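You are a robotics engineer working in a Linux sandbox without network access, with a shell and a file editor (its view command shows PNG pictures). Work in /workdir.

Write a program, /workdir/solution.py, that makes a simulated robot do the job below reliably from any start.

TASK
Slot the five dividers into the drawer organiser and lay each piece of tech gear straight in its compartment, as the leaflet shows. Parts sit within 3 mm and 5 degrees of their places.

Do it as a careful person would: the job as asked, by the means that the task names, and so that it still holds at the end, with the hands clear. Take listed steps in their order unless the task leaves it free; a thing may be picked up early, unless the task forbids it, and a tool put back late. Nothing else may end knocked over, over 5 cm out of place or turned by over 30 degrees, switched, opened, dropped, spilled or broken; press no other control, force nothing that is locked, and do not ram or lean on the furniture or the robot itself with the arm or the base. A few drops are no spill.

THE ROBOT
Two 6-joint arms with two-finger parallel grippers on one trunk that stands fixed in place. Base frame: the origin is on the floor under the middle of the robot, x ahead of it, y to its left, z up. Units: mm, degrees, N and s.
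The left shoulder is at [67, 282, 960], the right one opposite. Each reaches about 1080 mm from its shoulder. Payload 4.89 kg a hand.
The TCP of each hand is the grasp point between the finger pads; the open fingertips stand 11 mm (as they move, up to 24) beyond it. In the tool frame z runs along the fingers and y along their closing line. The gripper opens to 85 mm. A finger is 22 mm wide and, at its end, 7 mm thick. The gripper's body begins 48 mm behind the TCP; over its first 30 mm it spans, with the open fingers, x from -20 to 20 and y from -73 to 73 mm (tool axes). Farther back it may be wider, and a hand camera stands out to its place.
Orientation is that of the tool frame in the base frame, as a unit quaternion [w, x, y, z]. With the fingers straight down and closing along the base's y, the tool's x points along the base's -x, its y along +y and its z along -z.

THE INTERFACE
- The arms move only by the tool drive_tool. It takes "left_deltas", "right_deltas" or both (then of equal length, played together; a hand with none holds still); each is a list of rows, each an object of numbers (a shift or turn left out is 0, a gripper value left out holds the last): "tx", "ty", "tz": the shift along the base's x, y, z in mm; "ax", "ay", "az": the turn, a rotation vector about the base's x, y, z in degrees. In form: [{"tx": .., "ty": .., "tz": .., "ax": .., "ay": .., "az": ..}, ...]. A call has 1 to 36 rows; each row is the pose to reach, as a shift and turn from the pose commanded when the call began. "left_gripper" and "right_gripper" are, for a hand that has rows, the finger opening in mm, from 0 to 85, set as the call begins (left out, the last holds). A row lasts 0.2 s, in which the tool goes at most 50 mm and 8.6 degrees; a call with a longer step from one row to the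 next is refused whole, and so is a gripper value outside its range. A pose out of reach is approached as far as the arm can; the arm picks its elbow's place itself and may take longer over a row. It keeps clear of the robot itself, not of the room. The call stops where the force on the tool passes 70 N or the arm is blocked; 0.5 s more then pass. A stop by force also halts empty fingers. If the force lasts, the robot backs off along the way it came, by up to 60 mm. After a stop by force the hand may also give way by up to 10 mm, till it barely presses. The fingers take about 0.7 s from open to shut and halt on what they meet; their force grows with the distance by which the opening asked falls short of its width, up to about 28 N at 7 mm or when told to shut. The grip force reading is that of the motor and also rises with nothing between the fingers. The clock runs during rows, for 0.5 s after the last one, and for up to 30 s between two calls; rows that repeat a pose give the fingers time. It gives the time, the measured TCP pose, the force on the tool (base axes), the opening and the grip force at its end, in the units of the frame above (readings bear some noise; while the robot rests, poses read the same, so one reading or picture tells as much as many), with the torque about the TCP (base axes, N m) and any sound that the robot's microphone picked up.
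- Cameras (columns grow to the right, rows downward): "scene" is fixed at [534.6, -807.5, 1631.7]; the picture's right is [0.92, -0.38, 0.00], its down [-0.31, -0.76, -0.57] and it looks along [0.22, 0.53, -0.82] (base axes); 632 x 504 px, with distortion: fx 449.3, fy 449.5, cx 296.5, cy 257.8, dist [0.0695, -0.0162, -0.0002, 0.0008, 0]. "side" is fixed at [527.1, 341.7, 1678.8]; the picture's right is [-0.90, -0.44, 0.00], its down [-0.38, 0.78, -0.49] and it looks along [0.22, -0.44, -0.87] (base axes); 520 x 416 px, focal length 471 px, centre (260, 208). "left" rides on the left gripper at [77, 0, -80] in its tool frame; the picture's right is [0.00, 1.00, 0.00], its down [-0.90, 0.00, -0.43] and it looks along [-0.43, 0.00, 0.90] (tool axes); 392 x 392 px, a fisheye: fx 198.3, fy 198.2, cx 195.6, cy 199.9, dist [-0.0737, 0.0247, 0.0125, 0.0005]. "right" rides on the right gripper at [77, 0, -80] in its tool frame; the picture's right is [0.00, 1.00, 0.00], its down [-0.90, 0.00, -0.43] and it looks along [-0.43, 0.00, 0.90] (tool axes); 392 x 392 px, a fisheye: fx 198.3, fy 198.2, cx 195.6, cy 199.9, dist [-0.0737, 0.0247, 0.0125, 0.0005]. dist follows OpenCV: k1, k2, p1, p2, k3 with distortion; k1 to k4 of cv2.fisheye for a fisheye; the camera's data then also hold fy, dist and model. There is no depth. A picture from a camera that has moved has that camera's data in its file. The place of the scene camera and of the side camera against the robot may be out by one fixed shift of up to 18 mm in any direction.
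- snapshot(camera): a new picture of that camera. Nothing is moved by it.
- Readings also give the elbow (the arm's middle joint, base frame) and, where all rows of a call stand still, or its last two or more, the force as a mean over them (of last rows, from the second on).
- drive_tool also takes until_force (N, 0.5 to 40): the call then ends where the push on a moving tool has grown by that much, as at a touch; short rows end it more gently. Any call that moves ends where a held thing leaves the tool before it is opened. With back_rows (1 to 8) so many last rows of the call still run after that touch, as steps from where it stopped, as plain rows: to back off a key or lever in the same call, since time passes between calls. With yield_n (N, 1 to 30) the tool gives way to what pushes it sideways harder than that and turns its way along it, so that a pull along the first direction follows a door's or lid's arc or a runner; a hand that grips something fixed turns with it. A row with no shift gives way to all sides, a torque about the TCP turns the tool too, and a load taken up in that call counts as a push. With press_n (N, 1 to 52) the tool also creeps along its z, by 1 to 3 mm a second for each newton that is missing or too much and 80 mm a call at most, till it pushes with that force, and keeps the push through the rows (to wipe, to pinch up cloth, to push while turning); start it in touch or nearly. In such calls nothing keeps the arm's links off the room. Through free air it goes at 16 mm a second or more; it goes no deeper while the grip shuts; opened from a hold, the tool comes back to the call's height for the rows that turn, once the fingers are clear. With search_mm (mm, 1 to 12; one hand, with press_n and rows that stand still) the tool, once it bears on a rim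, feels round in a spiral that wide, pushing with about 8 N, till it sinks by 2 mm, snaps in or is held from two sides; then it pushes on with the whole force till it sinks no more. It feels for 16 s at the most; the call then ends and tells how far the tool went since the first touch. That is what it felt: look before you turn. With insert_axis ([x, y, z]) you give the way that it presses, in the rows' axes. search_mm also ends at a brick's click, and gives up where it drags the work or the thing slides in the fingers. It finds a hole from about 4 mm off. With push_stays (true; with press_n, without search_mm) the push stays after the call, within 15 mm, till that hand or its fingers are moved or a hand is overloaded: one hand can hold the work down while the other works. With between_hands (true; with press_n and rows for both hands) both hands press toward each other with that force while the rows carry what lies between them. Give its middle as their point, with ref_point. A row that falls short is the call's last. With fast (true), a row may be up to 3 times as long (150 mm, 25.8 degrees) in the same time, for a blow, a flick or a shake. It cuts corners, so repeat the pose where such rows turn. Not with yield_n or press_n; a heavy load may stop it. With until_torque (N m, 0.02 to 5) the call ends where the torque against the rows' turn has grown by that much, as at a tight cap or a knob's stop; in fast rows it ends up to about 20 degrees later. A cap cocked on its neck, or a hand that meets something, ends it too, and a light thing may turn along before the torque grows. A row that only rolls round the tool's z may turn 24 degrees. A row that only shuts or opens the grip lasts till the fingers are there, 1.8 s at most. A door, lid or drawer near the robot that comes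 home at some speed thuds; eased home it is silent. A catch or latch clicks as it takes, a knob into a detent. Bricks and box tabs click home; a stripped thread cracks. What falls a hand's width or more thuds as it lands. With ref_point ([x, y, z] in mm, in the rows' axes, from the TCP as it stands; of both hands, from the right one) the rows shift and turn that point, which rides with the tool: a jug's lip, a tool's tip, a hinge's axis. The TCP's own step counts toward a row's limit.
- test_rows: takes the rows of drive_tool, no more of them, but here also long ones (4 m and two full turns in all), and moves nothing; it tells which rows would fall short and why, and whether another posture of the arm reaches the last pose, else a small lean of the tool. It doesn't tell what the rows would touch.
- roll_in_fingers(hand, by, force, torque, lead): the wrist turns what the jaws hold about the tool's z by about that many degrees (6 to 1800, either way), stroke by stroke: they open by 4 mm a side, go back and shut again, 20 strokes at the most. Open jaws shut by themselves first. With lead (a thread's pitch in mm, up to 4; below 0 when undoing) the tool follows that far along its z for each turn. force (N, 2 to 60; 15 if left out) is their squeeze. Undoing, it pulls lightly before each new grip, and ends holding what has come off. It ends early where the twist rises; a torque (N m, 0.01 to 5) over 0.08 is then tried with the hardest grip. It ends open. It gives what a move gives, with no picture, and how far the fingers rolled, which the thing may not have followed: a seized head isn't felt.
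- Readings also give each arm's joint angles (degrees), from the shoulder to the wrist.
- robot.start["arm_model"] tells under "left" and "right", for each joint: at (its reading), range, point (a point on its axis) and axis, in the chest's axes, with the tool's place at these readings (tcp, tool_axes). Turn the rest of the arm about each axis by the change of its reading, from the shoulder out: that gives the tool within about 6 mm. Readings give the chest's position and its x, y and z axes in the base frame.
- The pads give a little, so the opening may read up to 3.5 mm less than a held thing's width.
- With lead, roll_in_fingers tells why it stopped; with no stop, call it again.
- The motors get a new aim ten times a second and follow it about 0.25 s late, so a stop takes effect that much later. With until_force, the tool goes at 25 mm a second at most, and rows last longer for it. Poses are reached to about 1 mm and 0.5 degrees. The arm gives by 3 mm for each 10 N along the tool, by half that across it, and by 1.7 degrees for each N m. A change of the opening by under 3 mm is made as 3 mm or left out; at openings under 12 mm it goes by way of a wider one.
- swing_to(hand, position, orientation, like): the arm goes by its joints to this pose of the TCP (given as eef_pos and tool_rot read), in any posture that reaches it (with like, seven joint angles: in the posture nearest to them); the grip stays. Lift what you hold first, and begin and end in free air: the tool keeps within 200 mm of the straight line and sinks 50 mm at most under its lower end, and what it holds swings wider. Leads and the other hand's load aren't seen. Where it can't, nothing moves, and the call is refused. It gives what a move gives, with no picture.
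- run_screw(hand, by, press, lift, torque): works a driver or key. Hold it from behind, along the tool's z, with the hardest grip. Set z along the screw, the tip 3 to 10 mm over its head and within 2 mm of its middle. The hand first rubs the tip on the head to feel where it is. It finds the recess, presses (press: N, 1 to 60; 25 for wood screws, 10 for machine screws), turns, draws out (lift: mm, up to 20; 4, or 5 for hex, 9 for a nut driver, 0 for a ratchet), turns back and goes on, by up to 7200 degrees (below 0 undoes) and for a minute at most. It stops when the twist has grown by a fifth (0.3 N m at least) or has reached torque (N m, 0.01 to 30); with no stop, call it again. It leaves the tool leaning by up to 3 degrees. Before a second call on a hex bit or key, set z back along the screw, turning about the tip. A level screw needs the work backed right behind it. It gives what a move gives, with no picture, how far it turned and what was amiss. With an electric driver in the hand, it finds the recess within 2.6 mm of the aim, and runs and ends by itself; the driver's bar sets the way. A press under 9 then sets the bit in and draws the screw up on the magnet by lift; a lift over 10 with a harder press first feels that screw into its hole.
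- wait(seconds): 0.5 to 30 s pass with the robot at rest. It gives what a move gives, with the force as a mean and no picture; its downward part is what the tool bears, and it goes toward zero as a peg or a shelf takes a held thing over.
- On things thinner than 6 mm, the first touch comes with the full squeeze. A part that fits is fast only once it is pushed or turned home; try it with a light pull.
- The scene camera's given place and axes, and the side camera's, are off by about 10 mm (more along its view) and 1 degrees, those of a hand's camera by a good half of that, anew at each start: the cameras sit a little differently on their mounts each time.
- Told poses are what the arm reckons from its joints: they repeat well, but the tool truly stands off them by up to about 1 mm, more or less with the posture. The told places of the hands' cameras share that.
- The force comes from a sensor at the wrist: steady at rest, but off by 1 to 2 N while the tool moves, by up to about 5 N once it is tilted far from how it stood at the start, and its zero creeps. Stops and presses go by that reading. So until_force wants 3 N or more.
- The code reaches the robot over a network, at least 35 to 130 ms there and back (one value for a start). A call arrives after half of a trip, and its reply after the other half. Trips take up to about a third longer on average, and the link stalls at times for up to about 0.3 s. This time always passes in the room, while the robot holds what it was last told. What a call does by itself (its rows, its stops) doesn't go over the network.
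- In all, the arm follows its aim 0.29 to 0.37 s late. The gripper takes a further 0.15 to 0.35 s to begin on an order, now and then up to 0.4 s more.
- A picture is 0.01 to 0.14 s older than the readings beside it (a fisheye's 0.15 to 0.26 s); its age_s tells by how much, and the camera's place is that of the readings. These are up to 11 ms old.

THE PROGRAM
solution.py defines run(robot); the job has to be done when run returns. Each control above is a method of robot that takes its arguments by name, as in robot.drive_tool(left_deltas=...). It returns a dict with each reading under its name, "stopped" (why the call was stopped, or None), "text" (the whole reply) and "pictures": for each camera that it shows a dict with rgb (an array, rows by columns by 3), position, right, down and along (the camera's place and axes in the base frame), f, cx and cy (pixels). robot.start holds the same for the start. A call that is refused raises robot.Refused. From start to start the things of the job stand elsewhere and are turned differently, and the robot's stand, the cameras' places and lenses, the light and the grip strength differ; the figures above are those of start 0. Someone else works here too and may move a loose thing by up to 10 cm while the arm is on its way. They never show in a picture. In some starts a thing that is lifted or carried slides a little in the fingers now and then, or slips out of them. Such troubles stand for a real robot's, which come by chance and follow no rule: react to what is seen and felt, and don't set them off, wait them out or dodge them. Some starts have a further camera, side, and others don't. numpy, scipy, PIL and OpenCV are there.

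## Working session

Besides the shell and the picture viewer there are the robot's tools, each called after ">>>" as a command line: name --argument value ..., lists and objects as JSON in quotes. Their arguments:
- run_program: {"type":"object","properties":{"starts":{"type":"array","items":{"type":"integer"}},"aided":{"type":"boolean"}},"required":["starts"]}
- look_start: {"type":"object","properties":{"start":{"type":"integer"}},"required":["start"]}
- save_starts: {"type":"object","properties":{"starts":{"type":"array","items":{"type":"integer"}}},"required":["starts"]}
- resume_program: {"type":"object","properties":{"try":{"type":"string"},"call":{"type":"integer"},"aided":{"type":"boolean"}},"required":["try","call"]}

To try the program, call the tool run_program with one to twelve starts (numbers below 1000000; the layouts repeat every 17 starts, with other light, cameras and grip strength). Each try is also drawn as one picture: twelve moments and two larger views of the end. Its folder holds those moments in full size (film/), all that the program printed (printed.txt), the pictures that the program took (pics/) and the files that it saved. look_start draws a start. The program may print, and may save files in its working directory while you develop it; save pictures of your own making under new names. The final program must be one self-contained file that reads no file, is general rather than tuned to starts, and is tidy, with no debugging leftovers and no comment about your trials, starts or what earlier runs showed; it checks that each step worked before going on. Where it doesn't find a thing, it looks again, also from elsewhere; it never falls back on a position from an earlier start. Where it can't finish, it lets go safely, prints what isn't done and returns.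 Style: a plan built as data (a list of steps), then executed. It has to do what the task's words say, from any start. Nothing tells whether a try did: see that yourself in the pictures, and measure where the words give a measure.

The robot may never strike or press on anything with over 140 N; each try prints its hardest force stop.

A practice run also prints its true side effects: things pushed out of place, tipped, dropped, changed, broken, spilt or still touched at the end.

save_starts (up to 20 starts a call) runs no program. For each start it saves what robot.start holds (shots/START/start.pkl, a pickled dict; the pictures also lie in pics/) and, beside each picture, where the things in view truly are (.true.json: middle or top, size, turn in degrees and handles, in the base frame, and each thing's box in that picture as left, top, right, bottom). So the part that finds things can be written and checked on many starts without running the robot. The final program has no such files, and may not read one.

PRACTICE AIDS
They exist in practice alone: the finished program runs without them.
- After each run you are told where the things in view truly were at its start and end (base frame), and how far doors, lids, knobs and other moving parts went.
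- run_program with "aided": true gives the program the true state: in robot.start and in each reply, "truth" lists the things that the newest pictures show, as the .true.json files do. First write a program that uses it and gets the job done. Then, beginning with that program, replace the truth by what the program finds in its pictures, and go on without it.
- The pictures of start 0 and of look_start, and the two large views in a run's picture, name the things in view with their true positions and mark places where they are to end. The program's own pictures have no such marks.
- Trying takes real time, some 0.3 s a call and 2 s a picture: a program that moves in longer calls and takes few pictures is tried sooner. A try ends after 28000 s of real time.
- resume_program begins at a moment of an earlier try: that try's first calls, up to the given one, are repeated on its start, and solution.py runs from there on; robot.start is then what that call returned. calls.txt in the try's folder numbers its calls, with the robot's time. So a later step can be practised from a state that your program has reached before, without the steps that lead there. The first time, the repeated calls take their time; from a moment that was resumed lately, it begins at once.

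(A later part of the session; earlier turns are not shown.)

```bash
cd /workdir && ls && wc -l parts/*.py && cat build.sh
```

```text
__pycache__
build.sh
cam.py
chaos_off.json
collect.py
collect1.py
core.py
dev.py
devrun.py
drops.pkl
edg.py
exp1.py
exp2.py
exp3.py
faces.pkl
fitdim.py
fitshape.py
grip.py
hunt_dev.py
leaf.py
leaf2.py
meas.py
mont.py
o1.txt
o2.txt
obst.py
off.py
old
parts
pics
runs
shots
solution.py
start0
t1.py
t10.py
t11.py
t12.py
t13.py
t14.py
t15.py
t16.py
t17.py
t18.py
t2.py
t3.py
t4.py
t5.py
t6.py
t7.py
t8.py
t9.py
v
  235 parts/a_geometry.py
  202 parts/b_vision.py
  141 parts/c_things.py
  131 parts/d_arm.py
  113 parts/e_finding.py
  129 parts/e_hunting.py
  175 parts/f_grasps.py
  270 parts/g_job.py
 1396 total
cat parts/[a-z]_*.py > core.py
```

```bash
cd /workdir && cat parts/a_geometry.py parts/b_vision.py
```

```text
"""Slots five dividers into a drawer organiser and lays twelve pieces of gear in it.

Every thing is found by fitting the edges of its known shape to pictures from the hand
cameras, which are first calibrated on the organiser's rim. Units: mm, degrees, N.
"""
import itertools
from dataclasses import dataclass, replace
from functools import cached_property, lru_cache

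import cv2
import numpy as np
from scipy.optimize import least_squares
from scipy.spatial import ConvexHull
from scipy.spatial.transform import Rotation

TABLE = 740.0
UP = np.array([0.0, 0.0, 1.0])
CUBE_TURNS = Rotation.create_group("O").as_matrix().round()


class Trouble(Exception):
    """A step can't be finished."""


class Setback(Trouble):
    """An attempt has failed, but another may work."""


# ---------------------------------------------------------------- frames and shapes

def turn(x=0.0, y=0.0, z=0.0):
    """The rotation matrix of a rotation vector in degrees."""
    return cv2.Rodrigues(np.radians(np.array([x, y, z], float)))[0]


def rotvec(matrix):
    return Rotation.from_matrix(matrix).as_rotvec(degrees=True)


def wrap(angle, period=360.0):
    return (angle + period / 2) % period - period / 2


def unit(vectors):
    return vectors / (np.linalg.norm(vectors, axis=-1, keepdims=True) + 1e-12)


class Frame:
    """A rigid pose. Calling it carries points from its own axes into the outer ones."""

    def __init__(self, p=(0, 0, 0), R=np.eye(3)):
        self.p = np.array(p, float)
        self.R = R

    def __call__(self, points):
        return np.asarray(points, float) @ self.R.T + self.p

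    def __matmul__(self, inner):
        return Frame(self(inner.p), self.R @ inner.R)

    def inverse(self):
        return Frame(-self.p @ self.R, self.R.T)

    def shifted(self, shift):
        return Frame(self.p + shift, self.R)

    def at_height(self, z):
        return Frame([*self.p[:2], z], self.R)

    @property
    def yaw(self):
        return np.degrees(np.arctan2(self.R[1, 0], self.R[0, 0]))


def flat(x, y, yaw=0.0, z=0.0):
    return Frame([x, y, z], turn(z=yaw))


def nudge(six):
    return Frame(six[:3], turn(*six[3:]))


def about(point, motion):
    """The motion with its turn made round the point."""
    return Frame(point) @ motion @ Frame(-point)


def offset(pose, goal, period=360):
    """How far (mm) and by how much turned (degrees) a pose lies from a goal, seen from above."""
    between = goal.inverse() @ pose
    return np.hypot(*between.p[:2]), abs(wrap(between.yaw, period))


class Solid:
    """A convex body with points along its edges."""

    def __init__(self, corners, spacing=3.0):
        self.corners = np.array(corners, float)
        hull = ConvexHull(self.corners)
        self.planes = np.unique(hull.equations.round(6), axis=0)
        points, tangents, faces, lengths = [], [], [], []
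        for face, (triangle, neighbours) in enumerate(zip(hull.simplices, hull.neighbors)):
            for k, other in enumerate(neighbours):
                pair = hull.equations[[face, other]]
                if other < face or pair[0, :3] @ pair[1, :3] > 0.99999:
                    continue
                a, b = self.corners[np.delete(triangle, k)]
                length = np.linalg.norm(b - a)
                count = int(np.ceil(length / spacing))
                points += [a + (b - a) * (i + 0.5) / count for i in range(count)]
                tangents += [(b - a) / length] * count
                faces += [pair] * count
                lengths += [length / count] * count
        self.points, self.tangents = np.array(points), np.array(tangents)
        self.faces, self.lengths = np.array(faces), np.array(lengths)
        self.sharp = (self.faces[:, 0, :3] * self.faces[:, 1, :3]).sum(1) < 0.3

    def keep(self, chosen):
        """Forgets all but the chosen edge points."""
        for name in ("points", "tangents", "faces", "lengths", "sharp"):
            setattr(self, name, getattr(self, name)[chosen])

    def depth(self, points):
        """Roughly the distance from the surface, negative inside."""
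        return (points @ self.planes[:, :3].T + self.planes[:, 3]).max(-1)

    def span(self, eye, points, margin=0.0):
        """Where the rays from the eye (0) through the points (1) enter and leave the body."""
        height = self.planes[:, :3] @ eye + self.planes[:, 3] - margin
        rate = (points - eye) @ self.planes[:, :3].T
        cut = -height / np.where(np.abs(rate) < 1e-9, 1e-9, rate)
        return np.where(rate <= -1e-9, cut, 0).max(-1), np.where(rate > -1e-9, cut, 9).min(-1)

    def hides(self, eye, points, margin=0.0):
        enter, leave = self.span(eye, points, margin)
        return (enter < leave) & (enter < 1)


def box(xs, ys, zs, spacing=3.0):
    return Solid(list(itertools.product(xs, ys, zs)), spacing)


def block(length, width, height, spacing=3.0):
    """A box that stands on its frame's origin."""
    return box((-length / 2, length / 2), (-width / 2, width / 2), (0, height), spacing)


def rounded(xs, ys, zs, radius):
    """A box with rounded edges."""
    low, high = np.transpose([xs, ys, zs])
    ways = unit(np.array([w for w in itertools.product((0, 1, 2), repeat=3) if 2 in w], float))
    return Solid([np.where(side, high - radius + radius * way, low + radius - radius * way)
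                  for side in itertools.product((0, 1), repeat=3) for way in ways])


def lathe(profile, y, z):
    """A round body along x; the profile lists (x, radius)."""
    angles = np.radians(np.arange(0, 360, 15))
    return Solid([(x, y + r * np.cos(a), z + r * np.sin(a)) for x, r in profile for a in angles])


def clearance(points, obstacles):
    """The least gap, up to 15 mm, between the points and a list of (solid, frame)."""
    least = 15.0
    for solid, frame in obstacles:
        local = frame.inverse()(points)
        near = ((local > solid.corners.min(0) - least) & (local < solid.corners.max(0) + least)).all(1)
        if near.any():
            least = min(least, solid.depth(local[near]).min())
    return least


@dataclass(eq=False)
class Shape:
    """Solids that move as one. bright gives colour weights by which they outshine all that lies round them."""
    solids: list
    bright: tuple = None
    inner_edges: bool = False

    def edges(self, eye):
        """The edge points that show from the eye, their tangents, outward ways and lengths."""
        found = []
        for solid in self.solids:
            facing = solid.faces[:, :, :3] @ eye + solid.faces[:, :, 3] > 0
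            keep = facing[:, 0] != facing[:, 1]
            if not self.bright:
                keep |= facing.all(1) & solid.sharp
            points = solid.points[keep]
            shows = np.ones(len(points), bool)
            for other in self.solids:
                if other is not solid:
                    enter, leave = other.span(eye, points, 0.2)
                    shows &= (enter > leave) | (self.inner_edges & (enter > 1))
            outward = solid.faces[keep][:, :, :3].sum(1)
            found.append(np.c_[points, solid.tangents[keep], outward, solid.lengths[keep]][shows])
        found = np.vstack(found)
        return found[:, :3], found[:, 3:6], found[:, 6:9], found[:, 9]


# ---------------------------------------------------------------- the hand's own shape

DOWN = np.diag([-1.0, 1.0, -1.0])
CAMERA_IN_TOOL = Frame([77, 0, -80], np.array([[0, 1, 0], [-0.903, 0, -0.429], [-0.429, 0, 0.903]]).T)


def tool_axes(yaw, pitch=0.0, roll=0.0):
    """Fingers down, swung by pitch in the plane of the pads and by roll across it."""
    return turn(z=yaw) @ turn(x=roll) @ turn(y=-pitch) @ DOWN


def tip_length(opening):
    """How far the fingertips stand beyond the TCP."""
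    return float(np.interp(opening, [0, 20, 40, 50, 60, 72, 85], [24.3, 24.1, 22.6, 21, 18.8, 15.5, 11]))


@lru_cache(maxsize=None)
def gripper_solids(opening):
    """Fingers, links, palm, wrist and the two housings at a whole-numbered opening."""
    inner, tip, knuckle = opening / 2, tip_length(opening), 63 + opening / 8.5
    finger = [(inner, tip), (inner + 7, tip), (inner + 10.5, tip - 7), (inner + 11, tip - 38), (inner, tip - 38)]
    links = [(inner, tip - 38), (inner + 25, tip - 40), (knuckle, -62), (knuckle, -90), (min(inner, 15), -90)]
    solids = [Solid([(x, side * y, z) for x in (-half, half) for y, z in outline], spacing)
              for side in (-1, 1) for outline, half, spacing in ((finger, 11, 2.5), (links, 19, 8))]
    return solids + [box((-20, 20), (-27, 27), (-90, -48), 8), box((-58, 38), (-36, 36), (-290, -83), 15),
                     box((62, 101), (-16, 16), (-116, -82), 10)]


@lru_cache(maxsize=None)
def gripper_points(opening):
    return np.vstack([np.r_[solid.points, solid.corners] for solid in gripper_solids(opening)])


def hand_clearance(tool, opening, obstacles):
    return clearance(tool(gripper_points(round(opening))), obstacles)

# ---------------------------------------------------------------- pictures and edge fitting

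def lookup(image, pixels, mode=cv2.INTER_LINEAR):
    """The image's values at an array of (column, row) places."""
    places = np.asarray(pixels, np.float32).reshape(-1, 2)
    count = len(places)
    places = np.r_[places, np.zeros((1024 - count % 1024, 2), np.float32)].reshape(-1, 1024, 2)
    values = cv2.remap(image, places, None, mode, borderMode=cv2.BORDER_REPLICATE)
    return values.reshape(-1, *image.shape[2:])[:count].reshape(np.shape(pixels)[:-1] + image.shape[2:])


def ways(normals):
    """Which of 16 ways round the picture each normal points."""
    return (np.arctan2(normals[:, 1], normals[:, 0]) * 8 / np.pi).round().astype(int)


class View:
    """One picture from a hand's fisheye camera."""

    def __init__(self, picture, arm):
        self.rgb = picture["rgb"].astype(np.float32)
        self.focal = np.array([picture["f"], picture["fy"]])
        self.centre = np.array([picture["cx"], picture["cy"]])
        self.bend = np.r_[np.array(picture["dist"])[::-1], 1]
        axes = np.array([picture["right"], picture["down"], picture["along"]]).T
        self.told = Frame(picture["position"], Rotation.from_matrix(axes).as_matrix())
        self.arm, self.tool, self.opening = arm, arm.pose, arm.opening
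        self.novelty = np.ones((8, *self.rgb.shape[:2]), np.float32)
        self.kept_maps = {}

    @property
    def camera(self):
        return self.told @ self.arm.mount

    def project(self, points):
        """The pixels of points that are given in the camera's axes."""
        radius = np.hypot(points[..., 0], points[..., 1]) + 1e-9
        angle = np.arctan2(radius, points[..., 2])
        scale = angle * np.polyval(self.bend, np.minimum(angle, 1.4) ** 2) / radius
        return self.centre + self.focal * points[..., :2] * scale[..., None]

    def pixels(self, points):
        return self.project(self.camera.inverse()(points))

    def inside(self, pixels):
        limit = np.array(self.rgb.shape[1::-1]) - 5
        return ((pixels > 4) & (pixels < limit)).all(-1) & (np.linalg.norm(pixels - self.centre, axis=-1) < 200)

    def shows(self, points, screens=()):
        """Which points lie in the picture, behind neither the gripper nor a (solid, frame) of screens."""
        shown = self.inside(self.pixels(points))
        fingers = [(solid, self.tool) for solid in gripper_solids(round(self.opening))[:5]]
        for margin, bodies in ((2.5, fingers), (1.5, screens)):
            for solid, frame in bodies:
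                local = frame.inverse()
                shown &= ~solid.hides(local(self.camera.p), local(points), margin)
        return shown

    def edges(self, shape, in_camera, screens=()):
        """The shape's visible edge points, with their pixels, outward normals and lengths in pixels."""
        points, tangents, outward, lengths = shape.edges(in_camera.inverse().p)
        pixels = self.project(in_camera(points))
        along = self.project(in_camera(points + tangents)) - pixels
        normals = unit(along)[:, ::-1] * [1, -1]
        sides = ((self.project(in_camera(points + outward)) - pixels) * normals).sum(1)
        normals *= np.where(sides < 0, -1, 1)[:, None]
        keep = self.shows((self.camera @ in_camera)(points), screens)
        return points[keep], pixels[keep], normals[keep], (lengths * np.linalg.norm(along, axis=1))[keep]

    def discount(self, known):
        """Makes the edges of a list of known (shape, frame) count for less."""
        for shape, frame in known:
            _, pixels, normals, lengths = self.edges(shape, self.camera.inverse() @ frame)
            halves = normals[:, ::-1] * [1, -1] * lengths[:, None] / 2
            lines = (np.stack([pixels - halves, pixels + halves], 1) * 4).round().astype(np.int32)
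            for way, layer in enumerate(self.novelty):
                cv2.polylines(layer, list(lines[np.abs(wrap(ways(normals) - way, 8)) < 2]), False, 0.3, 3, shift=2)

    def edge_maps(self, shape, slack):
        """For 16 outward ways, how clear an edge of the shape lies within slack of each pixel (0 to 1)."""
        slack = round(slack)
        if (shape.bright, slack) in self.kept_maps:
            return self.kept_maps[shape.bright, slack]
        smooth = cv2.GaussianBlur(self.rgb, (0, 0), 0.8)
        du, dv = (cv2.Sobel(smooth, cv2.CV_32F, *way, scale=1 / 8) for way in ((1, 0), (0, 1)))
        disc = cv2.getStructuringElement(cv2.MORPH_ELLIPSE, (2 * slack + 1,) * 2)
        inside = self.inside(np.stack(np.indices(du.shape[:2])[::-1], -1))
        maps = []
        for way, angle in enumerate(np.radians(np.arange(16) * 22.5)):
            c, s = np.float32([np.cos(angle), np.sin(angle)])
            sharpness = contrast(du * c + dv * s, shape) - np.linalg.norm(du * s - dv * c, axis=-1)
            clear = np.tanh(np.maximum(sharpness, 0) / (25 if shape.bright else 14)) * inside * self.novelty[way % 8]
            maps.append(cv2.GaussianBlur(cv2.dilate(clear, disc), (0, 0), 0.5 + 0.3 * slack))
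        return self.kept_maps.setdefault((shape.bright, slack), np.array(maps))

    @cached_property
    def table_colour(self):
        spots = self.arm.tray([(x, y, 0) for x in range(-100, 300, 12) for y in range(-500, 500, 12) if abs(y) > 200])
        remoteness = np.linalg.norm(spots - self.camera.p, axis=1) + 1000 * ~self.shows(spots)
        return np.median(lookup(self.rgb, self.pixels(spots[np.argsort(remoteness)[:500]])), axis=0)

    def tints(self, pixels):
        """The pixels' colours against the table's: red less green, blue less green, and lightness."""
        red, green, blue = np.moveaxis((lookup(self.rgb, pixels) + 10) / (self.table_colour + 10), -1, 0)
        mean = (red + green + blue) / 3
        return np.stack([(red - green) / mean, (blue - green) / mean, np.log(mean) / 2], -1)


def contrast(change, shape):
    """How much of an edge of this shape an outward change of colour is."""
    return -change @ np.float32(shape.bright) if shape.bright else np.linalg.norm(change, axis=-1)


def search(shape, views, guess, reach, step, yaws, lifts=(0,), screens=()):
    """The pose on a grid round the guess at which most of the shape's edges show."""
    xs, ys = (np.arange(-(r // step), r // step + 1) * step for r in np.broadcast_to(reach, 2))
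    shifts = np.array(list(itertools.product(xs, ys, lifts)), float)
    scores = np.zeros((len(yaws), len(shifts)))
    for view in views:
        to_camera = view.camera.inverse()
        maps = view.edge_maps(shape, 0.6 * step * view.focal[0] / np.linalg.norm(to_camera(guess.p)))
        for score, yaw in zip(scores, yaws):
            in_camera = to_camera @ guess @ flat(0, 0, yaw)
            points, _, normals, lengths = view.edges(shape, in_camera, screens)
            thin = slice(None, None, 1 + len(points) // 100)
            pixels = view.project(in_camera(points[thin]) + (shifts @ to_camera.R.T)[:, None])
            column, row = np.clip(pixels.round().astype(int), 0, maps.shape[1] - 1).transpose(2, 0, 1)
            score += maps[ways(normals[thin]), row, column] @ lengths[thin] / (lengths[thin].sum() + 20)
    row, column = np.unravel_index(scores.argmax(), scores.shape)
    return (guess @ flat(0, 0, yaws[row])).shifted(shifts[column])


def match_edges(view, shape, in_camera, reach, screens):
    """For each visible edge point, the sharpest edge of the picture within reach (pixels) of it."""
    points, pixels, normals, lengths = view.edges(shape, in_camera, screens)
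    offsets = np.arange(-reach - 0.75, reach + 0.76, 0.25)
    sideways = np.array([-1.2, 0, 1.2])[:, None, None, None] * (normals[:, ::-1] * [1, -1])[:, None]
    places = pixels[:, None] + offsets[:, None] * normals[:, None] + sideways
    colours = lookup(view.rgb, places, cv2.INTER_CUBIC).mean(0)
    sharpness, offsets = contrast(colours[:, 4:] - colours[:, :-4], shape), offsets[2:-2]
    before, middle, after = sharpness[:, :-2], sharpness[:, 1:-1], sharpness[:, 2:]
    peaks = middle * (middle >= before) * (middle > after) * np.exp(-0.5 * (offsets[1:-1] / reach) ** 2)
    best = np.arange(len(points)), peaks.argmax(1)
    between = (before - after)[best] / np.minimum(2 * (before - 2 * middle + after)[best], -1e-6)
    found = pixels + (offsets[1:-1][best[1]] + 0.25 * np.clip(between, -0.5, 0.5))[:, None] * normals
    trust = np.clip((middle[best] - 5) / 25, 0, 1) * (peaks[best] > 0)
    column, row = pixels.round().astype(int).T
    return points, found, normals, lengths, trust, view.novelty[ways(normals) % 8, row, column]


def align(shape, views, in_cameras, spreads, reaches=(3, 2, 1.5, 1.5), screens=(), start=0):
    """Finds the numbers x for which the shape, at in_cameras(x), lies on the edges in the views.

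    spreads tells how far each number may be from 0. Also gives the share of the visible
    outline that lies on an edge, and that outline's length in pixels.
    """
    x = np.zeros(len(spreads)) + start
    prior = np.diag(1 / np.square(spreads, dtype=float))
    for reach in reaches:
        matches = [match_edges(view, shape, pose, reach, screens) for view, pose in zip(views, in_cameras(x))]
        lengths, trust, novelty = (np.concatenate([match[k] for match in matches]) for k in (3, 4, 5))

        def misses(numbers):
            return np.concatenate([((view.project(pose(points)) - found) * normals).sum(1)
                                   for view, pose, (points, found, normals, *_)
                                   in zip(views, in_cameras(numbers), matches)])

        miss = misses(x)
        slopes = np.stack([(misses(x + change) - miss) * 100 for change in np.eye(len(x)) / 100], 1)
        left = miss
        for _ in range(6):
            weights = lengths * trust * novelty / (1 + (left / (0.3 * reach)) ** 2) ** 2
            step = -np.linalg.solve(slopes.T * weights @ slopes + prior, slopes.T * weights @ miss + prior @ x)
            left = miss + slopes @ step
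        x += step
    on_edge = (np.abs(left) < 0.9) & (trust > 0.1)
    return x, lengths @ (on_edge * novelty) / (lengths.sum() + 1e-9), lengths.sum()


def settle(shape, views, guess, reaches=(3, 2, 1.5, 1.5), screens=()):
    """The flat pose near the guess that fits the views best, and the share of edges that it explains."""
    cameras = [view.camera.inverse() for view in views]
    x, share, length = align(shape, views, lambda x: [camera @ guess @ flat(*x) for camera in cameras],
                             (10, 10, 10), reaches, screens)
    return guess @ flat(*x), share * (length > 40)


def calibrate(shape, views, guess):
    """Finds where one hand's camera truly sits and where the shape stands, from views of all sides."""
    def in_cameras(x):
        return [(view.told @ nudge(x[:6])).inverse() @ guess @ flat(*x[6:]) for view in views]

    def misses(x):
        return np.r_[np.ravel([pose(corners) for pose in in_cameras(x)]) - np.ravel(seen), 4 * x / spreads]

    spreads, corners = np.array([8, 8, 14, 1, 1, 1, 30, 30, 5]), shape.solids[0].corners
    seen = [(view.camera.inverse() @ search(shape, [view], guess, 42, 6, (-3, 0, 3), range(-27, 28, 9)))(corners)
            for view in views]
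    start = least_squares(misses, np.zeros(9), loss="soft_l1", f_scale=4).x
    x, share, _ = align(shape, views, in_cameras, spreads, (8, 6, 4, 3, 2, 1.5, 1.5), start=start)
    return nudge(x[:6]), guess @ flat(*x[6:]), share
```

```bash
cd /workdir && cat parts/c_things.py parts/d_arm.py
```

```text
# ---------------------------------------------------------------- the things of the job
# The organiser's frame lies under its middle, with x away from the robot and y to the left.
# Every loose thing's frame lies under its middle too, with x along its length.

FLOOR, RIM = 4.0, 34.0
NOTCHES = (-64.4, 0, 64.4)
WHITE, WOOD = (0.9, 0.55, 0.25), (1.0, 0.3, -0.55)
TRAY = Shape([block(240, 364, RIM, 5)], WHITE)
TRAY_WALLS = [box(xs, ys, (0, RIM)) for side in (-1, 1)
              for xs, ys in (((116 * side, 120 * side), (-182, 182)), ((-120, 120), (178 * side, 182 * side)))]
GROUNDS = [box((-900, 900), (-900, 900), (-99, 0), 999), block(240, 364, FLOOR, 999)]


@dataclass(eq=False)
class Thing:
    """A part to be moved. place is where it belongs in the organiser, pose where it was last seen."""
    name: str
    size: tuple
    shape: Shape
    place: Frame
    tint: tuple             # its colour against the table's, see View.tints
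    mark: tuple = None      # a line that tells its ends apart: middle, half its run, step aside, colour weights
    period: int = 180       # the turn after which it lies as the leaflet shows again
    grip: tuple = None      # where the fingers take it: x, y, width there, height of the fingertips
    play: float = 12        # how far along it the fingers may be from there
    soft: bool = False
    crest: Shape = None     # a divider's top face
    pose: Frame = None
    face: np.ndarray = None  # the pattern on its top, as first seen

    def __post_init__(self):
        self.grip = self.grip or (0, 0, self.size[1], 5)
        self.middle = self.size[2] / 2 * UP
        self.bulk = block(*self.size, spacing=5)
        self.body = [self.bulk] if self.crest else self.shape.solids
        self.skin = np.vstack([np.r_[solid.points, solid.corners] for solid in self.body])

    def lying(self, pose):
        """Its frame and size as if the face that the pose has lowest were its bottom."""
        axes = max(CUBE_TURNS, key=lambda axes: 1e6 * (pose.R @ axes)[2, 2] + self.size @ np.abs(axes[:, 0]) + np.trace(axes) / 9)
        size = self.size @ np.abs(axes)
        return Frame(self.middle - axes[:, 2] * size[2] / 2, axes), size

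    @property
    def upright(self):
        return self.pose.R[2, 2] > 0.99999


def top_strips(length, notches, y=0):
    """A divider's top face, between its notches."""
    ends = [-length / 2, *(x + side for x in notches for side in (-4.3, 4.3)), length / 2]
    return [box(xs, (y - 2, y + 2), (27.95, 28), 2.5) for xs in zip(ends[::2], ends[1::2])]


def board(length, notches, heights):
    """A divider's halves; the heights are of its plain edge, its notches' root, their throat and their mouth."""
    ends = [(-length / 2, 0), *((x, side) for x in notches for side in (-1, 1)), (length / 2, 0)]
    teeth = [[(x + side * gap, z) for x, side in pair for gap, z in zip((2.3, 2.3, 4.3), heights[1:])]
             for pair in zip(ends[::2], ends[1::2])]
    back = itertools.product((-length / 2, length / 2), heights[:2])
    return Shape([Solid([(x, y, z) for x, z in outline for y in (-2, 2)], 4) for outline in (back, *teeth)])


def dividers():
    """The five dividers, in the order of the leaflet and of the rack."""
    long = board(354, NOTCHES, (0, 14, 24, 28)), Shape(top_strips(354, NOTCHES), WOOD)
    short = board(230, (-32, 32), (28, 14, 4, 0)), Shape(top_strips(230, ()), WOOD)
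    return [Thing(f"{kind} divider {number}", (length, 4, 28), shape, place, (0.24, -0.33, 0.04),
                  grip=(0, 0, 4, 8), play=72, crest=crest)
            for kind, length, (shape, crest), places in (
                ("long", 354, long, [flat(x, 0, -90, FLOOR) for x in (-32, 32)]),
                ("short", 230, short, [flat(0, y, 0, FLOOR) for y in NOTCHES[::-1]]))
            for number, place in enumerate(places, 1)]


RACK_PITCH = 24
RACK = Shape([strip for k, length in enumerate((354, 354, 230, 230, 230))
              for strip in top_strips(length, NOTCHES if k < 2 else (), RACK_PITCH * k)], WOOD)
RACK_PARTS = [box(xs, (-15, 111), (-4, top)) for xs, top in (((-102, -82), 16), ((-102, 102), 0), ((82, 102), 16))]
LEAFLET = Shape([Solid([(x + t, y, z) for x, z in ((0, 0), (148, 257)) for t in (0, 1) for y in (-210, 210)], 6)], WHITE)
LEAFLET_STAND = Solid([(x, y, z) for x, z in ((0, 0), (148, 257), (180, 0)) for y in (-210, 210)], 50)


def cell(row, column, yaw):
    """A compartment's middle; rows count from the far one, columns from the left."""
    return flat((75, 0, -75)[row], (122, 32, -32, -122)[column], yaw, FLOOR)


def pebble(length, width, height, radius):
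    return rounded((-length / 2, length / 2), (-width / 2, width / 2), (0, height), radius)


def loft(stations):
    """A domed body along x; the stations list (x, half width, height)."""
    section = ((0.98, 0), (1, 0.27), (0.88, 0.6), (0.71, 0.85), (0.29, 1))
    return Solid([(x, side * half * y, height * z) for x, half, height in stations
                  for side in (-1, 1) for y, z in section])


def gear():
    """The twelve pieces, in the order of the leaflet's steps 4 and 5."""
    stations = [(-47.5, 2.5, 9.7), (-45, 10.2, 14.3), (-39, 18.3, 21.2), (-30, 24.4, 26), (-18, 28, 30.7), (-3, 25.5, 31.4),
                (14, 24.5, 25), (32, 24.8, 21.4), (43, 21.4, 16.7), (47.5, 12.7, 10.6)]
    mouse = [loft(stations[:6]), loft(stations[5:]),
             Solid([(x, side * y, z) for x, y in ((-33, 22.2), (-19, 28.2), (7, 25)) for side in (-1, 1) for z in (12, 15.5)])]
    clamp = [block(59, 29.6, 14.4), box((-29.5, -21), (-14.8, 14.8), (14.4, 32.3)),
             box((21, 29.5), (-14.8, 14.8), (14.4, 32.3)), box((-19.5, 19.5), (-11.4, 11.4), (14.4, 14.9))]
    tripod = [rounded((-48.8, 16), (-12.5, 12.5), (0, 12.6), 3), rounded((-48.8, 16), (-5.9, 5.9), (9.6, 25.7), 3),
              rounded((13.8, 32.5), (-12.6, 12.6), (0, 26), 3.5), lathe([(32.5, 10.6), (40.7, 10.6)], 0, 13)]
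    camera = [rounded((-30, 30), (-10.2, 15.5), (0, 42.5), 5.3), rounded((3, 26.2), (-15.4, -7), (15.2, 37.5), 2)]
    microphone = [lathe([(-46.6, 10.3), (-15.4, 10.3)], 0, 17.5), box((-40.5, -21.2), (-9.2, 9.2), (0, 2)),
                  lathe([(-16.4, 15.5), (-14.4, 17.5), (39.2, 17.5), (44.6, 15), (47.1, 9.4)], 0, 17.5)]
    charger = [pebble(30, 30, 35.5, 3.5), box((-6, 6), (-2.3, 2.3), (35.5, 35.6))]
    return [
        Thing("green carton", (88, 50, 34), Shape([block(88, 50, 34)]), cell(0, 0, -90), (-0.09, -0.18, 0.07),
              grip=(0, 0, 50, 10), soft=True),
        Thing("white carton", (96, 30, 24), Shape([block(96, 30, 24)]), cell(1, 0, -90), (0.14, -0.13, 0.1),
              soft=True),
        Thing("mouse", (95, 56, 31), Shape(mouse), cell(2, 0, -90), (0.58, 0.06, 0.1),
              ((18, 0, 25), (14, 0, -3), (0, 11, -1), (-1, 0, 0)), 360, (-15, 0, 55.5, 3), play=4),
        Thing("battery case", (58, 33, 20), Shape([pebble(58, 33, 20.3, 3)]), cell(0, 1, 0), (0.77, -0.4, 0),
              grip=(0, 0, 33, 4), play=8),
        Thing("charger", (30, 30, 36), Shape(charger, inner_edges=True), cell(1, 1, -90), (0.14, -0.12, 0.1),
              ((0, 0, 35.5), (6, 0, 0), (0, 5, 0), (-1, 0, 0)), grip=(0, 0, 30, 12), play=0),
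        Thing("phone clamp", (60, 32, 33), Shape(clamp, inner_edges=True), cell(2, 1, 0), (-0.15, 0.3, -0.14),
              grip=(0, 0, 32, 3), play=8),
        Thing("card safe", (62, 32, 21), Shape([pebble(62, 32, 21, 6)]), cell(0, 2, 0), (0.28, -0.46, 0.03),
              grip=(0, 0, 32, 4), play=8),
        Thing("earbud case", (44, 32, 26), Shape([pebble(44, 32, 25.5, 8.5)]), cell(1, 2, -90), (-0.8, -0.16, -0.05),
              ((9, 0, 25.5), (0, 8, 0), (2.5, 0, 0), (0, -1, 0)), 360, play=3),
        Thing("action camera", (60, 32, 42), Shape(camera), cell(2, 2, 0), (0.1, -0.1, 0.05),
              ((-15, 3, 42), (0, 3, 0), (9, 0, 0), (1, -1, 0)), 360, (-11, 3, 26, 18), play=1),
        Thing("power bank", (92, 50, 24), Shape([pebble(91, 50, 23.5, 5.5)]), cell(0, 3, -90), (0.46, 0.52, -0.09),
              ((30.5, 0, 24), (0, 10, 0), (5, 0, 0), (0, 1, 0)), 360, play=6),
        Thing("tripod", (98, 26, 26), Shape(tripod), cell(1, 3, -90), (1.2, -0.11, -0.1),
              ((22, 0, 25), (0, 4, 0), (14, 0, 0), (-1, 0, 0)), 360, (6, 0, 26, 2.5), play=6),
        Thing("microphone", (94, 35, 35), Shape(microphone), cell(2, 3, -90), (0.15, -0.07, -0.47),
              ((-36, 0, 27), (0, 5, 0), (7, 0, 0), (1, -1, 0)), 360, (4, 0, 35, 7), play=8),
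    ]

# ---------------------------------------------------------------- moving an arm

def split(axes):
    """The yaw and the lean (a level rotation vector) of the tool's axes."""
    across = np.cross(-UP, axes[:, 2])
    lean = unit(across) * np.degrees(np.arctan2(np.linalg.norm(across), -axes[2, 2]))
    return Frame(R=turn(*-lean) @ axes @ DOWN).yaw, lean


class Arm:
    """One arm with its gripper and camera."""

    def __init__(self, robot, name):
        self.robot, self.name = robot, name
        self.side = 1 if name == "left" else -1
        self.mount, self.tray, self.load = Frame(), None, None
        self.read(robot.start)
        self.aim, self.asked = self.pose, self.opening
        model = robot.start["arm_model"][name]
        base, shoulder, _, elbow, wrist, bend, flange = np.array(model["point"])
        normal, hand = unit(np.array(model["axis"][1])), np.array(model["tool_axes"][2])
        links = np.diff([shoulder, elbow, wrist], axis=0)
        self.base = base + robot.start["chest position"]
        self.stretch = np.linalg.norm(np.cross(links, normal), axis=1).sum()
        self.sidestep = (bend - base) @ normal
        self.wrist_link = np.linalg.norm(np.cross(flange - bend, hand))
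        self.hand_length = (model["tcp"] - bend) @ hand

    def read(self, reply):
        w, *xyz = reply[self.name + "_tool_rot"]
        self.pose = Frame(reply[self.name + "_eef_pos"], Rotation.from_quat([*xyz, w]).as_matrix())
        self.opening = reply[self.name + "_gripper_width"]
        self.squeeze = reply[self.name + "_finger_force"]
        self.force = np.array(reply[self.name + "_force"])
        self.torque = np.array(reply[self.name + "_wrist_torque"])

    def twist(self):
        """The torque about the wrist's sensor, which is steadier than that about the TCP."""
        return self.torque + np.cross(0.15 * self.pose.R[:, 2], self.force)

    def outline(self):
        """Points all over the hand and what it holds, in the tool's axes."""
        hand = gripper_points(round(self.opening))
        return np.r_[hand, self.load] if self.load is not None else hand

    def posture(self, pose):
        """The heading of the arm, the length it has to spare, and the wrist's roll for a pose."""
        wrist = pose.p - self.hand_length * pose.R[:, 2] - self.base
        heading = np.arctan2(wrist[1], wrist[0]) - np.arcsin(self.sidestep / np.hypot(*wrist[:2]))
        normal = np.array([-np.sin(heading), np.cos(heading), 0])
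        link = unit(np.cross(pose.R[:, 2], normal))
        spare = self.stretch - np.linalg.norm(wrist - self.wrist_link * link - self.sidestep * normal)
        return np.degrees(heading), spare, np.degrees(np.arccos(np.clip(-link @ pose.R[:, 0], -1, 1)))

    def reaches(self, *poses):
        return all(spare > 5 and roll < 166 for _, spare, roll in map(self.posture, poses))

    def within(self, pose):
        """The pose, drawn towards the arm's base as far as its reach demands."""
        back = unit((self.base - pose.p) * [1, 1, 0])
        while self.posture(pose)[1] < 8:
            pose = pose.shifted(4 * back)
        return pose

    def viewpoint(self, spot, height, yaw):
        """The upright pose that has the camera at this height over the spot."""
        return self.within(Frame(spot + height * UP, tool_axes(yaw)) @ Frame(-CAMERA_IN_TOOL.p))

    def line(self, start, goal, speed=1.0):
        """The poses of the rows from start to goal; the wrist rolls the way that its range allows."""
        (yaw0, lean0), (yaw1, lean1) = split(start.R), split(goal.R)
        heading0, heading1 = self.posture(start)[0], self.posture(goal)[0]
        yaw0, yaw1 = heading0 + wrap(yaw0 - heading0), heading1 + wrap(yaw1 - heading1)
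        swing = np.hypot(yaw1 - yaw0, np.linalg.norm(lean1 - lean0))
        count = int(np.ceil(max(np.linalg.norm(goal.p - start.p) / 40, swing / 7, 1e-3) / speed))
        return [Frame(start.p + f * (goal.p - start.p),
                      turn(*lean0 + f * (lean1 - lean0)) @ turn(z=yaw0 + f * (yaw1 - yaw0)) @ DOWN)
                for f in np.arange(1, count + 1) / count]

    def drive(self, poses, opening=None, **options):
        """Runs one call through the poses. Gives the reason if it stopped early."""
        rows = [dict(zip(("tx", "ty", "tz", "ax", "ay", "az"),
                         np.r_[pose.p - self.aim.p, rotvec(pose.R @ self.aim.R.T)].tolist())) for pose in poses]
        if opening is not None:
            options[self.name + "_gripper"] = self.asked = float(np.clip(opening, 0, 85))
        reply = self.robot.drive_tool(**{self.name + "_deltas": rows}, **options)
        self.read(reply)
        start, goal, stopped = self.aim, poses[-1], reply["stopped"]
        lost = self.load is not None and (self.opening < self.asked + 1.5 or "left the tool" in (stopped or ""))
        if stopped and "row's line" in stopped:
            way = unit(goal.p - start.p)
            self.aim = start.shifted(way * ((self.pose.p - start.p) @ way))
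        elif stopped or self.reaches(goal) is False and np.linalg.norm(self.pose.p - goal.p) > 3:
            self.aim = self.pose
        else:
            self.aim = goal
        if lost:
            self.load = None
            raise Setback("it slipped out of the fingers")
        return stopped

    def move(self, *goals, speed=1.0, opening=None, rest=2):
        """Goes through the goals in straight lines and comes to rest. Gives the reason of a stop."""
        poses = []
        for goal in goals:
            poses += self.line(poses[-1] if poses else self.aim, goal, speed)
        for first in range(0, len(poses), 22):
            last = first + 22 >= len(poses)
            stopped = self.drive(poses[first:first + 22] + poses[-1:] * (rest * last), opening)
            opening = None
            if stopped:
                return stopped
        return None

    def go(self, *goals, **options):
        """A move through free air."""
        stopped = self.move(*goals, **options)
        if stopped:
            raise Setback(f"the {self.name} arm was stopped: {stopped}")

    def feel(self, goal, force):
        """Goes slowly towards the goal till the push has grown by force. Tells whether it stopped."""
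        return bool(self.drive(self.line(self.aim, goal, 0.07)[:36], until_force=force))

    def set_fingers(self, opening):
        self.drive([self.aim] * 6, opening)

    def look(self):
        return View(self.robot.snapshot(camera=self.name)["pictures"][self.name], self)
```

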